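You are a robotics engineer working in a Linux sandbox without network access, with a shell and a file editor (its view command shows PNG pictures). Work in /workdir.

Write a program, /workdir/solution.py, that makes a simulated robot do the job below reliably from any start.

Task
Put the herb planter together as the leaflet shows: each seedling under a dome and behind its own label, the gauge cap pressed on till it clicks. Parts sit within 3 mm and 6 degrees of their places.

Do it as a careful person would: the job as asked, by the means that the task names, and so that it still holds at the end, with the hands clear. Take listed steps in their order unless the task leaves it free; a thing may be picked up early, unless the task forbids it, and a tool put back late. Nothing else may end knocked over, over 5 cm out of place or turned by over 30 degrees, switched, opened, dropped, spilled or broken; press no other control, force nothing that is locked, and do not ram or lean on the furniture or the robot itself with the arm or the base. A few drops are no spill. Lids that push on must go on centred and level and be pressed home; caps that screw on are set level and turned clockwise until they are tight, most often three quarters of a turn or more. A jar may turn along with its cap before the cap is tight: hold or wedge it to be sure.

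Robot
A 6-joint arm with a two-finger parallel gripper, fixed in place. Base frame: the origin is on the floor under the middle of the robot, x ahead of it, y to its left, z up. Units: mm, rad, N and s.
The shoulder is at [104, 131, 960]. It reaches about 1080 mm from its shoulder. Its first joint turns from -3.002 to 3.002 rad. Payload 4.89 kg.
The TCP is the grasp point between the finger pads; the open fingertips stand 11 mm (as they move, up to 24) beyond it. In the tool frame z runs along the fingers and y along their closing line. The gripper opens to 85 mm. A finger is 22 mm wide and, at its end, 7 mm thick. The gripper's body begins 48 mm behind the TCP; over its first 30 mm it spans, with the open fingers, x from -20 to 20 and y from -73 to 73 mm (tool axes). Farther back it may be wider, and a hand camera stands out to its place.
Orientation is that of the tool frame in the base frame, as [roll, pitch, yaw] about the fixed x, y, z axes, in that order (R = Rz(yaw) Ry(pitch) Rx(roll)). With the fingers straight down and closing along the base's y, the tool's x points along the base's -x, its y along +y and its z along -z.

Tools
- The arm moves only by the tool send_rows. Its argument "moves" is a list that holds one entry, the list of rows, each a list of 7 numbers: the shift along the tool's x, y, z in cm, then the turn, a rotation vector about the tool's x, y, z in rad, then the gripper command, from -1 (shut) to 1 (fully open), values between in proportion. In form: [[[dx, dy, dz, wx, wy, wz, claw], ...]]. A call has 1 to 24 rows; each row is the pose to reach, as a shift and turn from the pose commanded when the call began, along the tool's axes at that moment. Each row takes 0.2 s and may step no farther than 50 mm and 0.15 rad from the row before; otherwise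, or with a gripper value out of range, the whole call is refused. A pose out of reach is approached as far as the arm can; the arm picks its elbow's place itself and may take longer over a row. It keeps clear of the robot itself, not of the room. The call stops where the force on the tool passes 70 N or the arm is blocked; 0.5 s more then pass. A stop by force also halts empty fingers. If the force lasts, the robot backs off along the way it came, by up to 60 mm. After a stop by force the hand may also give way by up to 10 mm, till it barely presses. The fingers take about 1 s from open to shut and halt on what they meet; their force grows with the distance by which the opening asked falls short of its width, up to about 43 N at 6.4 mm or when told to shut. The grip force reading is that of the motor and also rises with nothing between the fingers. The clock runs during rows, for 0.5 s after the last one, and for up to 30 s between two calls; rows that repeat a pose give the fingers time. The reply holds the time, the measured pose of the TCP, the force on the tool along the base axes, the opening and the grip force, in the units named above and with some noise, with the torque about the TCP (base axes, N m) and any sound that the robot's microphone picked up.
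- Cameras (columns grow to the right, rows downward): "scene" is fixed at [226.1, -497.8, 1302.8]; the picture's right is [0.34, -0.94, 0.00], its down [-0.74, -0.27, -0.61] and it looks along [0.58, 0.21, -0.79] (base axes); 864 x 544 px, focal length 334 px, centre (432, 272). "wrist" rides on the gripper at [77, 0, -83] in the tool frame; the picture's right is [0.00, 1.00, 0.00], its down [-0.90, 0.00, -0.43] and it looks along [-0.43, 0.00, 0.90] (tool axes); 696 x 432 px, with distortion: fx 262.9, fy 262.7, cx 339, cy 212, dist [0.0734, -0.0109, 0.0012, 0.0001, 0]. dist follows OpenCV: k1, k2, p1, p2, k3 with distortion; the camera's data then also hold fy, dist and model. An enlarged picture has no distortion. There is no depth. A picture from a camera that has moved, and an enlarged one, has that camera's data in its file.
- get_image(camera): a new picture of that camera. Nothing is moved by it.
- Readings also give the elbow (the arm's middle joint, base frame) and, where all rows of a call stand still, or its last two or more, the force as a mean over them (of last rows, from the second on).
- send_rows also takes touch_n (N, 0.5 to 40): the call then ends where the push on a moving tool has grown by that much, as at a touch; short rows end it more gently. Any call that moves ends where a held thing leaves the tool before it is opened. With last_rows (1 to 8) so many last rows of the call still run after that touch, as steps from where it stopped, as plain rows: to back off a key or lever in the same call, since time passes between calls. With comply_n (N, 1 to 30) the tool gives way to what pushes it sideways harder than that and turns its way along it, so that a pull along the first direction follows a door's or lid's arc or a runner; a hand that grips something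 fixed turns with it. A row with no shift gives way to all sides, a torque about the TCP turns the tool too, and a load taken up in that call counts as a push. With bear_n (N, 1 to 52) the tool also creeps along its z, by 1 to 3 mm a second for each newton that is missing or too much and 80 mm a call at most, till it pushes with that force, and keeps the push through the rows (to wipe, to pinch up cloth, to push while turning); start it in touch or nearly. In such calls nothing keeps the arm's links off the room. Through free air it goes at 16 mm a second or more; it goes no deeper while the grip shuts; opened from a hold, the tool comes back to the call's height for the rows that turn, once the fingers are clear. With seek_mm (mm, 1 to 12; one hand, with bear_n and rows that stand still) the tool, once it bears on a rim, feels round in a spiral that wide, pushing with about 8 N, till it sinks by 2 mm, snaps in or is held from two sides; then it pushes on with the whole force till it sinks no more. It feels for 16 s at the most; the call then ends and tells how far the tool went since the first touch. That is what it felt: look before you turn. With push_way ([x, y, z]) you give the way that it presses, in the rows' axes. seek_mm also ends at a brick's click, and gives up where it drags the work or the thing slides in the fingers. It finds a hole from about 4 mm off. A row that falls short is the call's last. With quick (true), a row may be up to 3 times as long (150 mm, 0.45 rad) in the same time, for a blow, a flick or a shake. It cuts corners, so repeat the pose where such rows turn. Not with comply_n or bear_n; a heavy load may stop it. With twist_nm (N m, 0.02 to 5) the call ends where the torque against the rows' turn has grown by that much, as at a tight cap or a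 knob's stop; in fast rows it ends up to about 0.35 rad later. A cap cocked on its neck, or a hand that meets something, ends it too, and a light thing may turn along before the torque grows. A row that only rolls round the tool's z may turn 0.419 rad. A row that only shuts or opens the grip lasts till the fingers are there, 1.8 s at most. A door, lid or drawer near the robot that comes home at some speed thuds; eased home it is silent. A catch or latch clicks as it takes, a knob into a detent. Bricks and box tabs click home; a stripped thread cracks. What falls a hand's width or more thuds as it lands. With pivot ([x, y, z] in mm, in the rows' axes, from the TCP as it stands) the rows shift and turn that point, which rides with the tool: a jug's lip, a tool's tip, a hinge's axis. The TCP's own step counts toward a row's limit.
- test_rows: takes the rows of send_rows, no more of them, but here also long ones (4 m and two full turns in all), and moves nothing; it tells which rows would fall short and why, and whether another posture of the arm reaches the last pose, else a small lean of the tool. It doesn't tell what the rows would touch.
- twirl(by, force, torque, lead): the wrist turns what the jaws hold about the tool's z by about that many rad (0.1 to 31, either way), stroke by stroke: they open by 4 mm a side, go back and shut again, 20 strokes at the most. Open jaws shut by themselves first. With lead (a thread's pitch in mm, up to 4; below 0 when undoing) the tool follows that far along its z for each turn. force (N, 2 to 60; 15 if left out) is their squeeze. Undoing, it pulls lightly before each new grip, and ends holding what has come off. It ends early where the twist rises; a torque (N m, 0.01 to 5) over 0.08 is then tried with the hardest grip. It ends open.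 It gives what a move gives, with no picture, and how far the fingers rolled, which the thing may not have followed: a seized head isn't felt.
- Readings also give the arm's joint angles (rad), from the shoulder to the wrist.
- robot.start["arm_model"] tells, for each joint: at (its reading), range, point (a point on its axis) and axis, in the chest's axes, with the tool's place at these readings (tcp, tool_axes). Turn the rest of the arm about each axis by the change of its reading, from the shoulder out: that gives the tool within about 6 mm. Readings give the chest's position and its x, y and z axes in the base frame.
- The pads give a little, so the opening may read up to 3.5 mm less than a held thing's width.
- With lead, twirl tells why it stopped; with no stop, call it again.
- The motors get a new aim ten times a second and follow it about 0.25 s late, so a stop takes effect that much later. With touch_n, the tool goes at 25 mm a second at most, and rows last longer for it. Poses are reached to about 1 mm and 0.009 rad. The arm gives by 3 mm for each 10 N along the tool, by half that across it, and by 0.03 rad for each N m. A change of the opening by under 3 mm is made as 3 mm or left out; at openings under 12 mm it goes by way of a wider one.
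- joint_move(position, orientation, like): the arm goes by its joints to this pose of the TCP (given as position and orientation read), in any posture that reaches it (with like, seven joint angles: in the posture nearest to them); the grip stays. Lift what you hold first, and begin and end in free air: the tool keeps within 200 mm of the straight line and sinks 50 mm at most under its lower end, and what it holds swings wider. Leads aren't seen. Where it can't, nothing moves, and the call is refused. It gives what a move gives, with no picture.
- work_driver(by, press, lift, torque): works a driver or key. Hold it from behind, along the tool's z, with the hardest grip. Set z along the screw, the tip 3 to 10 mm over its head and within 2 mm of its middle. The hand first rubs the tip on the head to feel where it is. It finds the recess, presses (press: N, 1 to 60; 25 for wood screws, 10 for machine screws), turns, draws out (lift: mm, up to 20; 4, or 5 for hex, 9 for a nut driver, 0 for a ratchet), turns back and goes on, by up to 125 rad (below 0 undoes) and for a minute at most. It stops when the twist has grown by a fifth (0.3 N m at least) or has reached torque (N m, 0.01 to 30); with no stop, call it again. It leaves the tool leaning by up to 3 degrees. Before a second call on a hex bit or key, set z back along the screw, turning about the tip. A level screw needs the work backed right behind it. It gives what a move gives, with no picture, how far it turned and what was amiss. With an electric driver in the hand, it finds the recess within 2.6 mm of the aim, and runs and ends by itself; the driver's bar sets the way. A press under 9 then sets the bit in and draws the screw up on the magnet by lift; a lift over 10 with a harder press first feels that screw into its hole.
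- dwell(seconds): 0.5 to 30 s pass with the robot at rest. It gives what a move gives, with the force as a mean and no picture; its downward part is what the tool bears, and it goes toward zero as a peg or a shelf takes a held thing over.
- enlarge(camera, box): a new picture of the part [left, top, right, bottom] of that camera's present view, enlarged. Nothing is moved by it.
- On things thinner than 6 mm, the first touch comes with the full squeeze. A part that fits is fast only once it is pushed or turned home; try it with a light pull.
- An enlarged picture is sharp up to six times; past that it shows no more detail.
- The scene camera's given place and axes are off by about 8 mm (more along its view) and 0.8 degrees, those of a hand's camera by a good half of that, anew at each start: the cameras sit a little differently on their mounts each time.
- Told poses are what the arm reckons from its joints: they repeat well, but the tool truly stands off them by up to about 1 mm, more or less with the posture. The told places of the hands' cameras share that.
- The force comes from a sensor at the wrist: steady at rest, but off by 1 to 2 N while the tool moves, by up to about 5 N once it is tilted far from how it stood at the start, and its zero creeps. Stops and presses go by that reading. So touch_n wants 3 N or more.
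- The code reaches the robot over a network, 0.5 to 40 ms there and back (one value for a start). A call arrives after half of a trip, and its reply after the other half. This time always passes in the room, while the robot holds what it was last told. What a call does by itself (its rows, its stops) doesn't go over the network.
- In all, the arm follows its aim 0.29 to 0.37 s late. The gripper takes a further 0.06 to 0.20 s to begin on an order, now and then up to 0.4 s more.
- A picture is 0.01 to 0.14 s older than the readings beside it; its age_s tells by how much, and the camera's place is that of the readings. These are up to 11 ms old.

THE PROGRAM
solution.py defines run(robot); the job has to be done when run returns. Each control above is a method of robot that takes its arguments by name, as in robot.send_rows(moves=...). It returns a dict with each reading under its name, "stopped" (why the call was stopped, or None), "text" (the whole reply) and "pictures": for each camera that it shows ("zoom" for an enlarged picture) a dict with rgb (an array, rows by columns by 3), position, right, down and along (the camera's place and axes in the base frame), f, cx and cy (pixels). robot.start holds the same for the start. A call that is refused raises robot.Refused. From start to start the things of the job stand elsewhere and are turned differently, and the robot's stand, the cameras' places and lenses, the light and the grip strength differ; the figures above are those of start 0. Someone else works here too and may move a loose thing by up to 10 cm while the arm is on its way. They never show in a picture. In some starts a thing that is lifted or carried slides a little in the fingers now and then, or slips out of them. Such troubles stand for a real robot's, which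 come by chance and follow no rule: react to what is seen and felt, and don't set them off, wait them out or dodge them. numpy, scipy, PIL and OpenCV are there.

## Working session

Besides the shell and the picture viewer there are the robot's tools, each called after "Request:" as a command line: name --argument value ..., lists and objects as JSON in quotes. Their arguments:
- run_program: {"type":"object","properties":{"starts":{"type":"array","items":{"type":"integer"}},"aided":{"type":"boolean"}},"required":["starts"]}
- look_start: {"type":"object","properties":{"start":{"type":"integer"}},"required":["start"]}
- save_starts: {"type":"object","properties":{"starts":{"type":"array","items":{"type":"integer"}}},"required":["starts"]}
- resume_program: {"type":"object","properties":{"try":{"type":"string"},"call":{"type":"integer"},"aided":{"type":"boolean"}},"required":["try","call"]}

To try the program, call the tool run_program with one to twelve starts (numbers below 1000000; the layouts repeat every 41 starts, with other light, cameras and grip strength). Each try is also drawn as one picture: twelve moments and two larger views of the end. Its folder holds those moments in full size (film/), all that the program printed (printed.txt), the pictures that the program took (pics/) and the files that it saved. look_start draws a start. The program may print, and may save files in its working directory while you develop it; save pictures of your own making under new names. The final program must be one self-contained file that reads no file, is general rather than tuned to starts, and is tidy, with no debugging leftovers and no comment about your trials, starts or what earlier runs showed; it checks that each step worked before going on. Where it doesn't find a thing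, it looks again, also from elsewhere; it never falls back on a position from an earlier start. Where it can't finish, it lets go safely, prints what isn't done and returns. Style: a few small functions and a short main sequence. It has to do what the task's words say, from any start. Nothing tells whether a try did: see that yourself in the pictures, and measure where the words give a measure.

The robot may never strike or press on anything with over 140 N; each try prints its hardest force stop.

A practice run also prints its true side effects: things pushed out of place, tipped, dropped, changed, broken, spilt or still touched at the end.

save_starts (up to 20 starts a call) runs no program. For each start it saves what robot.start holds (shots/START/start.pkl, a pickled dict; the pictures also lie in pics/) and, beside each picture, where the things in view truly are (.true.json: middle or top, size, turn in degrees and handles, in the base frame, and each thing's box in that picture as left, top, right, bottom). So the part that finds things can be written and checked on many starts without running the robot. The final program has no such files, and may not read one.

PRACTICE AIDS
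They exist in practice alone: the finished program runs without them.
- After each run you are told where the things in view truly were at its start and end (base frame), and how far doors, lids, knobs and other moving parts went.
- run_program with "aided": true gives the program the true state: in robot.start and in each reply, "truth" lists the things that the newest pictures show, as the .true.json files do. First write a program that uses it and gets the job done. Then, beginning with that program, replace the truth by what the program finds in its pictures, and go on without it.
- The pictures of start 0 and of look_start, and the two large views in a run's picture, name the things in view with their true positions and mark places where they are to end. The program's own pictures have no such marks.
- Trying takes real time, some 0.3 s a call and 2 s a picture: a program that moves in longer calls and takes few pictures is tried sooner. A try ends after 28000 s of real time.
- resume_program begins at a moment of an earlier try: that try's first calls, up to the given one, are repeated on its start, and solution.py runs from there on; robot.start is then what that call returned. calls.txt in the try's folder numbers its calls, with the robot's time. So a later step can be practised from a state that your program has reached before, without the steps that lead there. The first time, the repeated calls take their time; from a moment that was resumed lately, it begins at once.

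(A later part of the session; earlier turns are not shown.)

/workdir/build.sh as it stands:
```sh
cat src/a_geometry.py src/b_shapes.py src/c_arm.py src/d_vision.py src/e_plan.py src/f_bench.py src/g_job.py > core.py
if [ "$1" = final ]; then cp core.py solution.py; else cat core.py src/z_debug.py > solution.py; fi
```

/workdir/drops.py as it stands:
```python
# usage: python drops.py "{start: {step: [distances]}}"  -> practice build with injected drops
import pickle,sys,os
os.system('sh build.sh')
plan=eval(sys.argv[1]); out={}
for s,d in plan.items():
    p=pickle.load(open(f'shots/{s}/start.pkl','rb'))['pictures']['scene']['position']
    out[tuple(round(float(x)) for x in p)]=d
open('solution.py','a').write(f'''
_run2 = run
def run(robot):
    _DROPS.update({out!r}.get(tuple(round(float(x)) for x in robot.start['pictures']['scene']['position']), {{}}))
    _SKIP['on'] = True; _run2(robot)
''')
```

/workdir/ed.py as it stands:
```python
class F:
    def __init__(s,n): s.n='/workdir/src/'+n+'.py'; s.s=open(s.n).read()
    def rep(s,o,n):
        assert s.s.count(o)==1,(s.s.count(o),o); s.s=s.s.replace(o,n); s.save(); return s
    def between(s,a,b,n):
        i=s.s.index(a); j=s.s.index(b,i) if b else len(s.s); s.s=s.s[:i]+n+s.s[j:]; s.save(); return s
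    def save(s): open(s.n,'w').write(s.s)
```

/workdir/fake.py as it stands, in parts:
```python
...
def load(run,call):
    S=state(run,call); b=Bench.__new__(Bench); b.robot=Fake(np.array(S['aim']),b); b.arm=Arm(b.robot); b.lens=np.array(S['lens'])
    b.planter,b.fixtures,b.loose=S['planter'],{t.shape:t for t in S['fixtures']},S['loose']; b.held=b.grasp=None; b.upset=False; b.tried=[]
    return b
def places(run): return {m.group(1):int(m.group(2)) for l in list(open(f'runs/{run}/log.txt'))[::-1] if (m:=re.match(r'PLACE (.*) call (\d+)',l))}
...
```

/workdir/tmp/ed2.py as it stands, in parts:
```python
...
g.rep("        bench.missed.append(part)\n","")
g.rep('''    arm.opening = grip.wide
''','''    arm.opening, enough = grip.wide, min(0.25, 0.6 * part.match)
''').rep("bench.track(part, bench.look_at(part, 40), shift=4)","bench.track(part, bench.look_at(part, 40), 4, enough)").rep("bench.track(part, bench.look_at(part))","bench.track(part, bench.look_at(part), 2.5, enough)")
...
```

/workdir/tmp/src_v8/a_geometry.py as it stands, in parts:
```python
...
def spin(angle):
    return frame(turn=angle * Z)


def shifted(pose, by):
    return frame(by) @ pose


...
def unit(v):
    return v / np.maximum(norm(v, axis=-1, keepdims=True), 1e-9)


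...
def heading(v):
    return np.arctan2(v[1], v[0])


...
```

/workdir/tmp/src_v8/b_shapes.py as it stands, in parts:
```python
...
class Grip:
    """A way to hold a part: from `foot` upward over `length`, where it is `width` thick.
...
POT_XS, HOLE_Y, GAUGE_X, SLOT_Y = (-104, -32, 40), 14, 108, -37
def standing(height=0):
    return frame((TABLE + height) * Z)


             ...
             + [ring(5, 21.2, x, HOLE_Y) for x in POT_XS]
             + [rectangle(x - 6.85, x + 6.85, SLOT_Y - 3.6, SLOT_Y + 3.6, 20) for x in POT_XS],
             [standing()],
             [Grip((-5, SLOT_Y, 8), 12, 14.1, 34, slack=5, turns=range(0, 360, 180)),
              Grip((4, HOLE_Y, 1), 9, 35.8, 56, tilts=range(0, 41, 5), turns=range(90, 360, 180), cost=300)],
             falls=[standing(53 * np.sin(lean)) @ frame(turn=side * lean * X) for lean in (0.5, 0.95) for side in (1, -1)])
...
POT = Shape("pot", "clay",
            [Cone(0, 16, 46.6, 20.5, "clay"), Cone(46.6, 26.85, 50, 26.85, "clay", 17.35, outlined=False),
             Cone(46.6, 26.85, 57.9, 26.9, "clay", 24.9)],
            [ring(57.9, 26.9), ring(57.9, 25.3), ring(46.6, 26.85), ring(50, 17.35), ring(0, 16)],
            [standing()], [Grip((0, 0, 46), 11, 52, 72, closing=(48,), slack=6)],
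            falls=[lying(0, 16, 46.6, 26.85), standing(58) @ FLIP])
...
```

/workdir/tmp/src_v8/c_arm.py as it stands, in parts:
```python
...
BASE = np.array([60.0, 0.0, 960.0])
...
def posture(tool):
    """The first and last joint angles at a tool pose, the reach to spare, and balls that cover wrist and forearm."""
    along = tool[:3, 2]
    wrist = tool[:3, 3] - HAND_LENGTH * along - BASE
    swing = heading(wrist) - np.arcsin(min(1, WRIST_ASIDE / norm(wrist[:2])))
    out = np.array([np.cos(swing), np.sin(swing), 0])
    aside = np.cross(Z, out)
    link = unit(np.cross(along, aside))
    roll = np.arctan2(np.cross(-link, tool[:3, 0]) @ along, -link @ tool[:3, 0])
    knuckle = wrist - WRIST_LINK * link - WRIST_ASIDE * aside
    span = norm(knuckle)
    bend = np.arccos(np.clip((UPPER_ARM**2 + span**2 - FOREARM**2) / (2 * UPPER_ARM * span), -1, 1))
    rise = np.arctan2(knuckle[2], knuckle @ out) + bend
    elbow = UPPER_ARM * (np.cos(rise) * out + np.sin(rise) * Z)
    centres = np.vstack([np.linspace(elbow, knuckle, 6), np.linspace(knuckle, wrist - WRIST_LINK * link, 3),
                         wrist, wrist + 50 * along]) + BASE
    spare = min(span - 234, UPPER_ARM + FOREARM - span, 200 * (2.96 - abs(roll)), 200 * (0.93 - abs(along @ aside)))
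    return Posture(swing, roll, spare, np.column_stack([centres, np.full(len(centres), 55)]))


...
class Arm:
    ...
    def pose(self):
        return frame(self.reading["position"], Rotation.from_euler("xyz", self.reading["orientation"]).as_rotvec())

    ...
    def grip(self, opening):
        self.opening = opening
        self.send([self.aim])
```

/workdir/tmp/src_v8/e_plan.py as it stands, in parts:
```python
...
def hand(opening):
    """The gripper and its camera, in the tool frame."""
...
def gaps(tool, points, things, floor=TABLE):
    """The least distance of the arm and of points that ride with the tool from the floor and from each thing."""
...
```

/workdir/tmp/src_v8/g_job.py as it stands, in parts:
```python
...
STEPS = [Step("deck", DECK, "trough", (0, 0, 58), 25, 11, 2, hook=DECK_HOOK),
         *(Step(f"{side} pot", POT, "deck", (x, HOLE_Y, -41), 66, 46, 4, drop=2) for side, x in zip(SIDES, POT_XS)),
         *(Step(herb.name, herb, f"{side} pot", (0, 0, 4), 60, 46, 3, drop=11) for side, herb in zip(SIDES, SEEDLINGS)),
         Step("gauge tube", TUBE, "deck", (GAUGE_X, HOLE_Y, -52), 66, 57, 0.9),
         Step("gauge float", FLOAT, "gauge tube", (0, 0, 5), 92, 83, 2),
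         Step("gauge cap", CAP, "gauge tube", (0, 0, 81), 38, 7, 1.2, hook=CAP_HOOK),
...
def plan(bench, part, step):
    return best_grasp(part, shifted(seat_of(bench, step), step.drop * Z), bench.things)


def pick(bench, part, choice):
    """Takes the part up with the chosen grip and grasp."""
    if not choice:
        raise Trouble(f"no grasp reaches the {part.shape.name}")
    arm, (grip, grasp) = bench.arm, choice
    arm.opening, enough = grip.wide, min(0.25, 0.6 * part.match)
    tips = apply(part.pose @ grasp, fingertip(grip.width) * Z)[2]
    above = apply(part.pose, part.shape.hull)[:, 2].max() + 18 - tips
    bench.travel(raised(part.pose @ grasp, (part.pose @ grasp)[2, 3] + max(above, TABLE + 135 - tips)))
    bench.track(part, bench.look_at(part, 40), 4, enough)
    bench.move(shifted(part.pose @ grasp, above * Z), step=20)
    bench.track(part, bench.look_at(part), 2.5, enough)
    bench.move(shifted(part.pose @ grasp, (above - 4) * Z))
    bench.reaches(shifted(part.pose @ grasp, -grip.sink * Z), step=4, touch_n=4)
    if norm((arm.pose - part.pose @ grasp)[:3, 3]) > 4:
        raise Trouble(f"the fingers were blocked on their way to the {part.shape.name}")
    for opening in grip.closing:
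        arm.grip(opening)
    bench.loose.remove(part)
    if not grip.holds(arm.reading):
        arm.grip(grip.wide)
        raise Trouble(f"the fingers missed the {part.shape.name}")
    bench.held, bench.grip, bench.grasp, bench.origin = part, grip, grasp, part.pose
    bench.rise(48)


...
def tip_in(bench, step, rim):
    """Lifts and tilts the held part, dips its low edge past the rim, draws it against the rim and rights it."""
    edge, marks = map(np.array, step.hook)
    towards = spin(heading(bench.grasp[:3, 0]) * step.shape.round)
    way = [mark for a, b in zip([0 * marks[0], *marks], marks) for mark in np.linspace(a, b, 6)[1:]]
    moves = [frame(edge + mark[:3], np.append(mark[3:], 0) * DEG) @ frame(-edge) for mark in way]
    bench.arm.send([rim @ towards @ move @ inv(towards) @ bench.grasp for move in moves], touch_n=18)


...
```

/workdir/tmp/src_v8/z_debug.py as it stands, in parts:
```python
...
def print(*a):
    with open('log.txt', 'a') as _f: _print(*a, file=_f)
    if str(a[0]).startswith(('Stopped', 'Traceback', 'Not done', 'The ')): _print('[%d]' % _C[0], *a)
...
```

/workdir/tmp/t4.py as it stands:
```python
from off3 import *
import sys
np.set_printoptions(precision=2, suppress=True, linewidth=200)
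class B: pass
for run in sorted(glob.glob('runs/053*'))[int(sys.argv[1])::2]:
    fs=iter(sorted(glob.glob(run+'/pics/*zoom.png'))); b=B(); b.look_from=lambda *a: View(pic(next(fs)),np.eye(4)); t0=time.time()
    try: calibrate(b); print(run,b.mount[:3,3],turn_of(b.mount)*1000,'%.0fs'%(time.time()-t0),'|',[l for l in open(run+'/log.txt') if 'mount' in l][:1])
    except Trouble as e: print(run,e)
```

```bash
cd /workdir; cat > tmp/ed5.py <<'EOF'
from ed import F
b=F('b_shapes')
b.rep("SLOT_Y - 3.6, SLOT_Y + 3.6, 20)","SLOT_Y - 1.8, SLOT_Y + 1.8, 20)")
b.rep("[standing()], [Grip((0, 0, 46), 11, 52, 72, closing=(48,), slack=6)],",
"""[standing()],
            [Grip((0, 0, 46), 11, 52, 72, closing=(48,), slack=6),
             Grip((0, 0, 46), 11, 52, 61, closing=(48,), slack=6, turns=range(0, 360, 5), deepest=3, cost=300)],""")
g=F('g_job')
g.rep("towards = spin(heading(bench.grasp[:3, 0]) * step.shape.round)","towards = spin(heading(bench.grasp[:3, 2] - 0.05 * bench.grasp[:3, 0]) * step.shape.round)")
g.rep('''draws it against the rim and rights it."""''','''draws it against the rim and rights it.

    A round part is tilted the way that raises the hand.
    """''')
g.rep('''    arm.opening, enough = grip.wide, min(0.25, 0.6 * part.match)
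''','''    arm.opening = grip.wide
''').rep("4, enough)","4, 0.55 * part.match)").rep("2.5, enough)","2.5, 0.55 * part.match)")
F('c_arm').rep("np.full(len(centres), 55)","np.full(len(centres), 60)")
EOF
python tmp/ed5.py; sh build.sh; (python tmp/t4.py 0 | cut -c1-150) & cat > tmp/t7.py <<'EOF'
from fake import *
seen=set()
for d in sorted(glob.glob('runs/04[3-8]*')+glob.glob('runs/05[34]*'))[::-1]:
    run=d[5:]; lay=int(run.split('start')[1])%41; P=places(run)
    if lay in seen or 'right pot' not in P: continue
    seen.add(lay); b=load(run,P['right pot']); parts=[t for t in b.loose if t.shape is POT]
    if not parts or norm((parts[0].middle-BASE)[:2])<980: continue
    part=parts[0]; others=[t for t in b.things if t is not part]; out=[]; p0=part.pose; u=unit((part.middle-BASE)*(1,1,0))
    for dr in (0,10,20,30,45):
        part.pose=shifted(p0,dr*u); c=plan(b,part,STEPS[3])
        out.append('-' if not c else 'w%d t%.0f g%.1f'%(c[0].wide,np.degrees(np.arccos(-c[1][2,2])),gaps(part.pose@c[1],hand(c[0].wide).hull,others).min()))
    print(run,'r %.0f'%norm((p0[:3,3]-BASE)[:2]),out,flush=True)
EOF
python tmp/t7.py; wait
```

```text
054_start69 r 1051 ['w61 t45 g12.9', 'w61 t45 g5.2', '-', '-', '-']
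054_start65 r 1006 ['w72 t30 g50.1', 'w72 t30 g50.1', 'w72 t35 g49.9', 'w72 t35 g49.9', 'w72 t40 g49.7']
054_start60 r 997 ['w72 t25 g14.2', 'w72 t30 g15.2', 'w72 t30 g23.3', 'w72 t35 g21.1', 'w72 t40 g20.7']
054_start52 r 1061 ['w72 t45 g37.9', 'w72 t50 g11.9', 'w61 t50 g15.4', '-', '-']
runs/053_start42 [-2.35  2.88 -6.87] [-2.69  2.01 -2.88] 4s | ['survey 622s mount [-2.4  2.9 -7. ] [-2.7  2.1 -2.3]\n']
runs/053_start46 [0.4  1.25 0.05] [-1.01 -6.48  5.83] 4s | ['survey 632s mount [0.4 1.3 0. ] [-0.8 -6.5  6.3]\n']
runs/053_start49 [2.34 3.59 6.5 ] [ 5.34 -1.16 -0.91] 4s | ['survey 622s mount [2.4 3.6 6.4] [ 5.3 -1.2 -0.8]\n']
runs/053_start59 [-0.22 -3.81 -1.7 ] [-1.47  4.16 -9.02] 4s | ['survey 610s mount [-0.3 -3.7 -1.8] [-1.4  4.1 -7.5]\n']
runs/053_start61 [ 5.27  0.47 -2.38] [ 3.91 -0.13  2.61] 4s | ['survey 641s mount [ 5.2  0.7 -2.4] [4.6 0.  2.7]\n']
runs/053_start63 [ 1.32  0.37 -2.16] [-10.25  -5.77  -2.58] 4s | ['survey 590s mount [ 1.3  0.5 -2.2] [-10.   -5.8  -2.5]\n']
054_start51 r 1000 ['w72 t25 g19.2', 'w72 t30 g20.7', 'w72 t30 g28.6', 'w72 t35 g26.5', 'w72 t40 g26.5']
053_start42 r 1056 ['w72 t40 g49.7', 'w72 t45 g24.6', 'w72 t50 g18.8', 'w61 t50 g19.1', '-']
046_start4 r 1033 ['w72 t35 g42.9', 'w72 t40 g31.9', 'w72 t40 g49.7', 'w72 t45 g17.9', 'w61 t45 g15.8']
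```

```bash
cd /workdir; ls shots | sort -n | tr '\n' ' '; cat > mkdrops.py <<'EOF'
import sys,random,os
from core import STEPS
random.seed(int(sys.argv[1])); n=int(sys.argv[2]); starts=[int(a) for a in sys.argv[3:]]
names=[s.name for s in STEPS]; pool=[]
plan={}
for s in starts:
    d={}
    while len(d)<n:
        if not pool: pool=random.sample(names,len(names))
        d[pool.pop()]=[random.randrange(50,340,10)]
    plan[s]=d
print(plan); os.system('python drops.py "%r"'%plan)
EOF
python mkdrops.py 1 4 18 19 21 23 24 25 26 29
```

```text
0 1 2 3 4 5 6 7 8 9 10 11 12 13 14 15 16 17 18 19 20 21 22 23 24 25 26 27 28 29 30 {18: {'middle pot': [330], 'left dome': [310], 'deck': [170], 'purple basil label': [180]}, 19: {'chive seedling': [240], 'purple basil seedling': [290], 'right pot': [290], 'gauge float': [50]}, 21: {'gauge tube': [270], 'middle dome': [190], 'chive label': [130], 'left pot': [280]}, 23: {'right dome': [300], 'basil label': [120], 'gauge cap': [230], 'basil seedling': [80]}, 24: {'basil seedling': [160], 'middle pot': [120], 'middle dome': [260], 'left pot': [120]}, 25: {'gauge cap': [290], 'purple basil seedling': [190], 'gauge tube': [140], 'right pot': [50]}, 26: {'chive seedling': [180], 'right dome': [310], 'gauge float': [220], 'chive label': [250]}, 29: {'basil label': [80], 'purple basil label': [100], 'deck': [250], 'left dome': [280]}}
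```

```bash
cd /workdir && ls && wc -l src/*.py && tail -5 solution.py
```

```text
build.sh
core.py
data.py
drops.py
dump.py
ed.py
exp.sh
fake.py
fuzz.py
g1.py
g2.py
g3.py
g4.py
geo.py
lib0.py
lib1.py
lib2.py
mkdrops.py
mont.py
off.py
off2.py
off3.py
p1.py
pics
rec.sh
res.sh
runs
sheet.py
shots
solution.py
src
start0
t1.py
t2.py
tmp
vt.py
vt2.py
vt3.py
vt4.py
vt5.py
vt6.py
   73 src/a_geometry.py
  257 src/b_shapes.py
  105 src/c_arm.py
   56 src/collect.py
  335 src/d_vision.py
  107 src/e_plan.py
  253 src/f_bench.py
  305 src/g_job.py
  158 src/z_debug.py
 1649 total

_run2 = run
def run(robot):
    _DROPS.update({(404, -497, 1462): {'middle pot': [330], 'left dome': [310], 'deck': [170], 'purple basil label': [180]}, (224, -645, 1463): {'chive seedling': [240], 'purple basil seedling': [290], 'right pot': [290], 'gauge float': [50]}, (398, -644, 1463): {'gauge tube': [270], 'middle dome': [190], 'chive label': [130], 'left pot': [280]}, (406, -500, 1462): {'right dome': [300], 'basil label': [120], 'gauge cap': [230], 'basil seedling': [80]}, (400, -645, 1462): {'basil seedling': [160], 'middle pot': [120], 'middle dome': [260], 'left pot': [120]}, (400, 491, 1466): {'gauge cap': [290], 'purple basil seedling': [190], 'gauge tube': [140], 'right pot': [50]}, (404, -501, 1302): {'chive seedling': [180], 'right dome': [310], 'gauge float': [220], 'chive label': [250]}, (403, -647, 1462): {'basil label': [80], 'purple basil label': [100], 'deck': [250], 'left dome': [280]}}.get(tuple(round(float(x)) for x in robot.start['pictures']['scene']['position']), {}))
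    _SKIP['on'] = True; _run2(robot)
```

```bash
cd /workdir && cat src/a_geometry.py src/b_shapes.py src/c_arm.py
```

```text
"""Assembles the herb planter in the leaflet's order, guided by the hand camera and by touch.

Lengths are in mm and poses are 4x4 matrices. A part's frame has its origin in the middle of its
foot and z up. The planter's frame has x toward the gauge and y toward the back.
"""
import re
from collections import Counter
from contextlib import suppress
from dataclasses import dataclass, replace
from itertools import cycle, product

import cv2
import numpy as np
from numpy.linalg import inv, norm
from scipy.linalg import block_diag
from scipy.ndimage import maximum_filter
from scipy.optimize import least_squares
from scipy.spatial.transform import Rotation

X, Y, Z = np.eye(3)
DEG = np.pi / 180


class Trouble(Exception):
    """A step could not be done."""


# ---------------------------------------------------------------- geometry

def frame(place=(0, 0, 0), turn=(0, 0, 0)):
    pose = np.eye(4)
    pose[:3, :3] = Rotation.from_rotvec(turn).as_matrix()
    pose[:3, 3] = place
    return pose


def spin(angle):
    return frame(turn=angle * Z)


def shifted(pose, by):
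    return frame(by) @ pose


def apply(pose, points):
    return points @ pose[:3, :3].T + pose[:3, 3]


def unit(v):
    return v / np.maximum(norm(v, axis=-1, keepdims=True), 1e-9)


def turn_of(pose):
    return Rotation.from_matrix(pose[:3, :3]).as_rotvec()


def heading(v):
    return np.arctan2(v[1], v[0])


def wrap(angle):
    return (angle + np.pi) % (2 * np.pi) - np.pi


def facing(pose, back):
    """The pose, or the same turned by half a turn, whichever has its y that way."""
    return pose @ spin(np.pi * (pose[:3, 1] @ back < 0))


def leaning(tilt):
    """The tool pointing down, its camera toward +x and its fingers leaning that way by tilt."""
    return frame(turn=np.pi * X) @ frame(turn=tilt * Y)



# ---------------------------------------------------------------- shapes

def ring(z, radius, x=0.0, y=0.0):
    """A level circle as an array of (point, direction) pairs."""
    angle = np.linspace(0, 2 * np.pi, int(20 + radius), endpoint=False)[:, None]
    out = np.cos(angle) * X + np.sin(angle) * Y
    return np.stack([(x, y, z) + radius * out, np.cross(Z, out)], axis=1)


def line(start, end):
    way = np.subtract(end, start)
    count = int(2.2 * np.sqrt(norm(way)))
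    points = start + way * (np.arange(count)[:, None] + 0.5) / count
    return np.stack([points, np.tile(unit(way), (count, 1))], axis=1)


def loop(*corners):
    return np.vstack([line(a, b) for a, b in zip(corners, corners[1:] + corners[:1])])


def rectangle(x0, x1, y0, y1, z):
    return loop((x0, y0, z), (x1, y0, z), (x1, y1, z), (x0, y1, z))


def signed_distance(excess):
    return norm(np.maximum(excess, 0), axis=0) + np.minimum(np.max(excess, axis=0), 0)


@dataclass
class Cone:
    z0: float
    r0: float
    z1: float
    r1: float
    colour: str = ""
    bore: float = -1e3
    outlined: bool = True

    def __post_init__(self):
        radius = max(self.r0, self.r1)
        self.low, self.high = (-radius, -radius, self.z0), (radius, radius, self.z1)

    def distance(self, points):
        r, z = np.hypot(points[..., 0], points[..., 1]), points[..., 2]
        radius = np.interp(z, (self.z0, self.z1), (self.r0, self.r1))
        return signed_distance(np.stack([np.maximum(r - radius, self.bore - r), np.maximum(self.z0 - z, z - self.z1)]))

    def skin(self):
        shares = np.linspace(0.15, 0.85, 2 + int((self.z1 - self.z0) / 15))
        rings = [ring(self.z0 + t * (self.z1 - self.z0), self.r0 + t * (self.r1 - self.r0)) for t in shares]
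        rings += [ring(z, (max(self.bore, 0) + r) / 2) for z, r in ((self.z0, self.r0), (self.z1, self.r1))]
        return np.vstack(rings)[::2, 0]

    def outline(self, eye):
        """The two straight edges that show from the eye."""
        radius = self.r0 + (self.r1 - self.r0) * (eye[2] - self.z0) / (self.z1 - self.z0)
        if not self.outlined or abs(radius) > 0.8 * norm(eye[:2]):
            return []
        sides = [spin(heading(eye) + sign * np.arccos(radius / norm(eye[:2])))[:3, 0] for sign in (1, -1)]
        return [line(self.r0 * side + self.z0 * Z, self.r1 * side + self.z1 * Z) for side in sides]


@dataclass
class Box:
    low: tuple
    high: tuple
    colour: str = ""

    def distance(self, points):
        return signed_distance(np.moveaxis(np.maximum(self.low - points, points - self.high), -1, 0))

    def skin(self):
        faces = []
        for axis in range(3):
            marks = [np.linspace(a, b, 2 * int(np.sqrt(b - a) / 1.7 + 1) + 1)[1::2] for a, b in zip(self.low, self.high)]
            marks[axis] = self.low[axis], self.high[axis]
            faces += product(*marks)
        return np.array(faces, float)

    def corners(self):
        return np.array(list(product(*zip(self.low, self.high))), float)

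    def outline(self, eye):
        return []


@dataclass
class Grip:
    """A way to hold a part: from `foot` upward over `length`, where it is `width` thick.

    The hand comes `wide` open, leaning by one of the `tilts` and turned by one of the `turns`, with
    the pads at most `deepest` past the part's axis. It feels its way `sink` further down and goes
    through the `closing` openings. The part may `sway` between the pads by about that angle, and a
    `soft` one is held so lightly that the fingers cannot feel it. A grip of higher `cost` is a second choice.
    """
    foot: tuple
    length: float
    width: float
    wide: float
    closing: tuple = (0,)
    slack: float = 8
    tilts: range = range(0, 91, 5)
    turns: range = range(0, 360, 10)
    deepest: float = np.inf
    sink: float = 0
    sway: float = 0.03
    soft: bool = False
    cost: float = 0

    def holds(self, reading):
        firm = reading["finger_force"] > 1.5 and 0.5 * self.width < reading["gripper_width"] < self.width + 3.5
        return firm or self.soft


@dataclass(eq=False)
class Shape:
    """A kind of thing: the poses it `rests` in as laid out, and those it `falls` into.

    Its colour covers the share `cover` of its coloured solids.
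    """
    name: str
    colour: str
    solids: list
    edges: list = ()
    rests: list = ()
    grips: list = ()
    holder: "Shape" = None
    falls: list = ()
    cover: float = 1

    def __post_init__(self):
        self.round = isinstance(self.solids[0], Cone)
        self.skin = np.vstack([solid.skin() for solid in self.solids])
        self.hull = np.vstack([self.skin] + [solid.corners() for solid in self.solids if isinstance(solid, Box)])
        self.paint = np.vstack([solid.skin() for solid in self.solids if solid.colour == self.colour])
        self.middle = (self.skin.min(axis=0) + self.skin.max(axis=0)) / 2
        self.size = norm(self.skin - self.middle, axis=1).max()


@dataclass(eq=False)
class Thing:
    shape: Shape
    pose: np.ndarray
    match: float = 0

    @property
    def middle(self):
        return apply(self.pose, self.shape.middle)

    @property
    def upright(self):
        return self.pose[2, 2] > 0.8

    @property
    def in_holder(self):
        return self.shape.holder and self.upright and abs(self.pose[2, 3] - self.shape.rests[0][2, 3]) < 3

    def distance(self, points):
        local = apply(inv(self.pose), points)
        return np.min([solid.distance(local) for solid in self.shape.solids], axis=0)


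TABLE = 740.0
FLIP = frame(turn=np.pi * X)
POT_XS, HOLE_Y, GAUGE_X, SLOT_Y = (-104, -32, 40), 14, 108, -37


def standing(height=0):
    return frame((TABLE + height) * Z)


def lying(z0, r0, z1, r1):
    """The pose in which two rings of a round part lie on the table, its top toward +x."""
    slope = np.arctan2(r1 - r0, z1 - z0)
    return frame((TABLE + r0 * np.cos(slope) - z0 * np.sin(slope)) * Z, (np.pi / 2 - slope) * Y)


def gentle_grip(squeeze, tilts, sway):
    """Closes on a seedling in the hand's smallest steps, then stays still for the fingers to settle."""
    closing = squeeze + 6.2, squeeze + 3.1, *[squeeze] * 4
    return Grip((0, 0, 45), 15, 31, 50, closing, slack=11, tilts=tilts, sway=sway, soft=True)


def seedling(name, colour, crown):
    """A root plug under a crown. Upright pads meet a broad crown before they meet the plug."""
    grips = [gentle_grip(31.7 if crown.r0 > 10 else 30.3, range(0, 26, 5), 0), gentle_grip(30.3, range(30, 91, 5), 0.1)]
    return Shape(name, colour, [Cone(0, 11.5, 59.5, 16.1), crown], [ring(59.5, 16.1), ring(0, 11.5)],
                 [standing(5)], grips, PLUG_SOCKET, falls=[lying(0, 11.5, 59.5, 16.1)], cover=0.5)


def label(name, colour):
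    """A plate on a stem, lettered toward -y. It is held by its faces or, lying flat, by its edges."""
    edges = [loop((-23, y, 24), (23, y, 24), (23, y, 48), (-23, y, 48)) for y in (-1.5, 1.5)]
    edges += [line((x, y, 4), (x, y, 24)) for x, y in product((-6, 6), (-1.5, 1.5))]
    edges += [line((side * x, -1.5, z), (side * x, 1.5, z)) for side in (1, -1) for x, z in ((6, 0), (23, 24), (23, 48))]
    grips = [Grip((0, 0, 30), 18, 2.7, 22, slack=11, turns=range(0, 360, 180)),
             Grip((0, 0, 20), 30, 46, 56, tilts=range(50, 91, 5), turns=range(90, 360, 180), deepest=-0.5, sink=2.5)]
    flat = [standing(1.5) @ frame(turn=90 * DEG * Y) @ spin(side * 90 * DEG) for side in (1, -1)]
    return Shape(name, colour, [Box((-23, -1.5, 24), (23, 1.5, 48), colour), Box((-6, -1.5, 0), (6, 1.5, 24), colour)],
                 edges, [standing(10)], grips, LABEL_SOCKET, falls=flat)


PLUG_SOCKET = Shape("socket", "", [Cone(0, 18.7, 22.3, 18.7, bore=15.6)], [ring(22.3, 15.6), ring(22.3, 18.7), ring(0, 19)])
GAUGE_SOCKET = Shape("socket", "", [Cone(-1, 11, 23, 11)])
LABEL_SOCKET = Shape("socket", "", [Box((-8, -3, -1), (8, 3, 17))])
TRAY = Shape("tray", "clear", [Box((-105, -29, 0), (105, 29, 5), "clear")]
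             + [Box((x - 17, -17, 5), (x + 17, 17, 27), "clear") for x in (-72, 0, 72)])
BOARD = Shape("board", "clear", [Box((-115, -15, 0), (115, 75, 10), "clear"), Box((-107, -6, 10), (107, 6, 24), "clear")]
              + [Box((x - r, 56 - r, 10), (x + r, 56 + r, 34), "clear") for x, r in ((-40, 14), (40, 10))])
TROUGH = Shape("trough", "sage",
               [Box((-150, -60, 0), (150, 60, 6), "sage")]
               + [Box((-150, y, 6), (150, y + 4, 69.2), "sage") for y in (-60, 56)]
               + [Box((x, -60, 6), (x + 4, 60, 69.2), "sage") for x in (-150, 146)],
               [rectangle(-150, 150, -60, 60, 69.2), rectangle(-146, 146, -56, 56, 69.2)],
               [standing()])
DECK = Shape("deck", "white",
             [Box((-143, -53, 0), (143, 53, 5), "white"), Box((-133.7, -44, 5), (69.7, -30, 20), "white")],
             [rectangle(-143, 143, -53, 53, 5), ring(5, 10.65, GAUGE_X, HOLE_Y)]
             + [ring(5, 21.2, x, HOLE_Y) for x in POT_XS]
             + [rectangle(x - 6.85, x + 6.85, SLOT_Y - 1.8, SLOT_Y + 1.8, 20) for x in POT_XS],
             [standing()],
             [Grip((-5, SLOT_Y, 8), 12, 14.1, 34, slack=5, turns=range(0, 360, 180)),
              Grip((4, HOLE_Y, 1), 9, 35.8, 56, tilts=range(0, 41, 5), turns=range(90, 360, 180), cost=300)],
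             falls=[standing(53 * np.sin(lean)) @ frame(turn=side * lean * X) for lean in (0.5, 0.95) for side in (1, -1)])
LEAFLET = Shape("leaflet", "white", [Box((-210, 0, 0), (210, 3, 305), "white"), Box((-210, 3, 50), (210, 90, 200), "clear")],
                [line((-210, 0, 0), (210, 0, 0))] + [line((x, 0, 0), (x, 0, 200)) for x in (-210, 210)],
                [frame((TABLE + 3) * Z, -30 * DEG * X)])
POT = Shape("pot", "clay",
            [Cone(0, 16, 46.6, 20.5, "clay"), Cone(46.6, 26.85, 50, 26.85, "clay", 17.35, outlined=False),
             Cone(46.6, 26.85, 57.9, 26.9, "clay", 24.9)],
            [ring(57.9, 26.9), ring(57.9, 25.3), ring(46.6, 26.85), ring(50, 17.35), ring(0, 16)],
            [standing()],
            [Grip((0, 0, 46), 11, 52, 72, closing=(48,), slack=6),
             Grip((0, 0, 46), 11, 52, 61, closing=(48,), slack=6, turns=range(0, 360, 5), deepest=3, cost=300)],
            falls=[lying(0, 16, 46.6, 26.85), standing(58) @ FLIP])
SEEDLINGS = [seedling("basil seedling", "leaf", Cone(72, 14, 88, 8, "leaf", outlined=False)),
             seedling("purple basil seedling", "purple", Cone(72, 14, 88, 8, "purple", outlined=False)),
             seedling("chive seedling", "blade", Cone(62, 5, 94, 9, "blade", outlined=False))]
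TUBE = Shape("gauge tube", "blue", [Cone(0, 7, 4, 10, "blue"), Cone(4, 10, 88, 10, "blue", 6.5)],
             [ring(88, 10), ring(88, 8), ring(0, 7)],
             [standing(10)], [Grip((0, 0, 64), 24, 19.5, 40)], GAUGE_SOCKET, falls=[lying(0, 10, 88, 10)])
FLOAT = Shape("gauge float", "red", [Cone(0, 5.5, 30, 5.5), Cone(30, 2, 90.7, 2), Cone(90.7, 5.5, 105.2, 5.5, "red")],
              [ring(105.2, 5.5), ring(90.7, 5.5), ring(30, 5.5)],
              [standing(10)], [Grip((0, 0, 89), 17, 10.8, 32, deepest=3.5)], GAUGE_SOCKET, falls=[lying(0, 5.5, 105, 5.5)])
CAP = Shape("gauge cap", "blue",
            [Cone(0, 13, 10.7, 13, "blue"), Cone(10.7, 10.5, 49.7, 10.5, "clear"), Cone(49.7, 10.5, 53.3, 10.1, "blue", outlined=False)],
            [ring(0, 13), ring(10.7, 13), ring(49.7, 10.5), ring(53.3, 10.1)],
            [standing(), lying(0, 13, 54, 10.5)], [Grip((0, 0, 20), 34, 20.7, 42)], falls=[standing(53.3) @ FLIP])
DOME = Shape("dome", "white",
             [Cone(0, 23.65, 55.6, 23.65, "clear"), Cone(55.6, 23.65, 64.6, 7.3, "clear", outlined=False),
              Cone(64.6, 7.3, 74, 7.4, "white")],
             [ring(55.6, 23.65), ring(0, 23.65), ring(64.6, 7.3), ring(74, 7.4)],
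             [standing()], [Grip((0, 0, 65.5), 9.5, 15.3, 36)],
             falls=[lying(0, 23.65, 55.6, 23.65), lying(55.6, 23.65, 72.5, 7.4)])
LABELS = [label("basil label", "green"), label("purple basil label", "purple"), label("chive label", "yellow")]

# ---------------------------------------------------------------- the arm

BASE = np.array([60.0, 0.0, 960.0])
UPPER_ARM, FOREARM, WRIST_ASIDE, WRIST_LINK, HAND_LENGTH = 425.0, 392.0, 133.5, 100.0, 242.0


@dataclass
class Posture:
    swing: float
    roll: float
    spare: float
    balls: np.ndarray


def posture(tool):
    """The first and last joint angles at a tool pose, the reach to spare, and balls that cover wrist and forearm."""
    along = tool[:3, 2]
    wrist = tool[:3, 3] - HAND_LENGTH * along - BASE
    swing = heading(wrist) - np.arcsin(min(1, WRIST_ASIDE / norm(wrist[:2])))
    out = np.array([np.cos(swing), np.sin(swing), 0])
    aside = np.cross(Z, out)
    link = unit(np.cross(along, aside))
    roll = np.arctan2(np.cross(-link, tool[:3, 0]) @ along, -link @ tool[:3, 0])
    knuckle = wrist - WRIST_LINK * link - WRIST_ASIDE * aside
    span = norm(knuckle)
    bend = np.arccos(np.clip((UPPER_ARM**2 + span**2 - FOREARM**2) / (2 * UPPER_ARM * span), -1, 1))
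    rise = np.arctan2(knuckle[2], knuckle @ out) + bend
    elbow = UPPER_ARM * (np.cos(rise) * out + np.sin(rise) * Z)
    centres = np.vstack([np.linspace(elbow, knuckle, 6), np.linspace(knuckle, wrist - WRIST_LINK * link, 3),
                         wrist, wrist + 50 * along]) + BASE
    spare = min(span - 234, UPPER_ARM + FOREARM - span, 200 * (2.96 - abs(roll)), 200 * (0.93 - abs(along @ aside)))
    return Posture(swing, roll, spare, np.column_stack([centres, np.full(len(centres), 60)]))


def reachable(tool, margin=6):
    return posture(tool).spare > margin


def glide(start, end, step, turn_step=0.14):
    """Poses on the straight way from start to end, turning the way round that the last joint allows."""
    a, b = posture(start), posture(end)
    quat = Rotation.from_matrix((end @ inv(start))[:3, :3]).as_quat()
    wanted = (b.swing - a.swing) - (b.roll - a.roll)
    twist = wanted + wrap(2 * np.arctan2(quat[2], quat[3]) - wanted)
    lean = turn_of(inv(spin(twist) @ start) @ end)
    way = end[:3, 3] - start[:3, 3]
    count = int(max(1, np.ceil(norm(way) / step), np.ceil(np.hypot(twist, norm(lean)) * 1.05 / turn_step)))
    poses = []
    for t in np.arange(1, count + 1) / count:
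        pose = spin(twist * t) @ start @ frame(turn=lean * t)
        pose[:3, 3] = start[:3, 3] + way * t
        poses.append(pose)
    return poses


class Arm:
    """Sends absolute poses as rows and keeps track of the pose last commanded."""

    def __init__(self, robot):
        self.robot = robot
        self.reading = robot.start
        self.aim = self.pose
        self.opening = self.width
        self.free_moves = 1
        self.clicked = False

    @property
    def pose(self):
        return frame(self.reading["position"], Rotation.from_euler("xyz", self.reading["orientation"]).as_rotvec())

    @property
    def width(self):
        return self.reading["gripper_width"]

    def send(self, poses, **options):
        """Runs through the poses; False if the robot stopped on the way."""
        claw = float(np.clip(self.opening / 42.5 - 1, -1, 1))
        for first in range(0, len(poses), 20):
            steps = [inv(self.aim) @ pose for pose in poses[first:first + 20]]
            rows = [[*map(float, step[:3, 3] / 10), *map(float, turn_of(step)), claw] for step in steps]
            try:
                self.reading = self.robot.send_rows(moves=[rows], **options)
            except self.robot.Refused as refusal:
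                raise Trouble(f"a move was refused: {refusal}") from refusal
            self.aim = self.aim @ steps[-1]
            self.clicked |= bool(re.search("heard:.*(snap|click)", self.reading["text"]))
            if self.reading["stopped"]:
                self.aim, self.free_moves = self.pose, 1
                return False
        return True

    def move(self, target, step=40, **options):
        """Goes straight to the target in rows of that length; False if it did not get there."""
        if not self.send(glide(self.aim, target, step) + [target], **options):
            return False
        miss = inv(self.aim) @ self.pose
        self.free_moves = self.free_moves + 1 if norm(miss[:3, 3]) < 4 else 1
        self.aim = self.aim @ frame(miss[:3, 3] / self.free_moves, turn_of(miss) / self.free_moves)
        return self.free_moves > 1

    def grip(self, opening):
        self.opening = opening
        self.send([self.aim])
```

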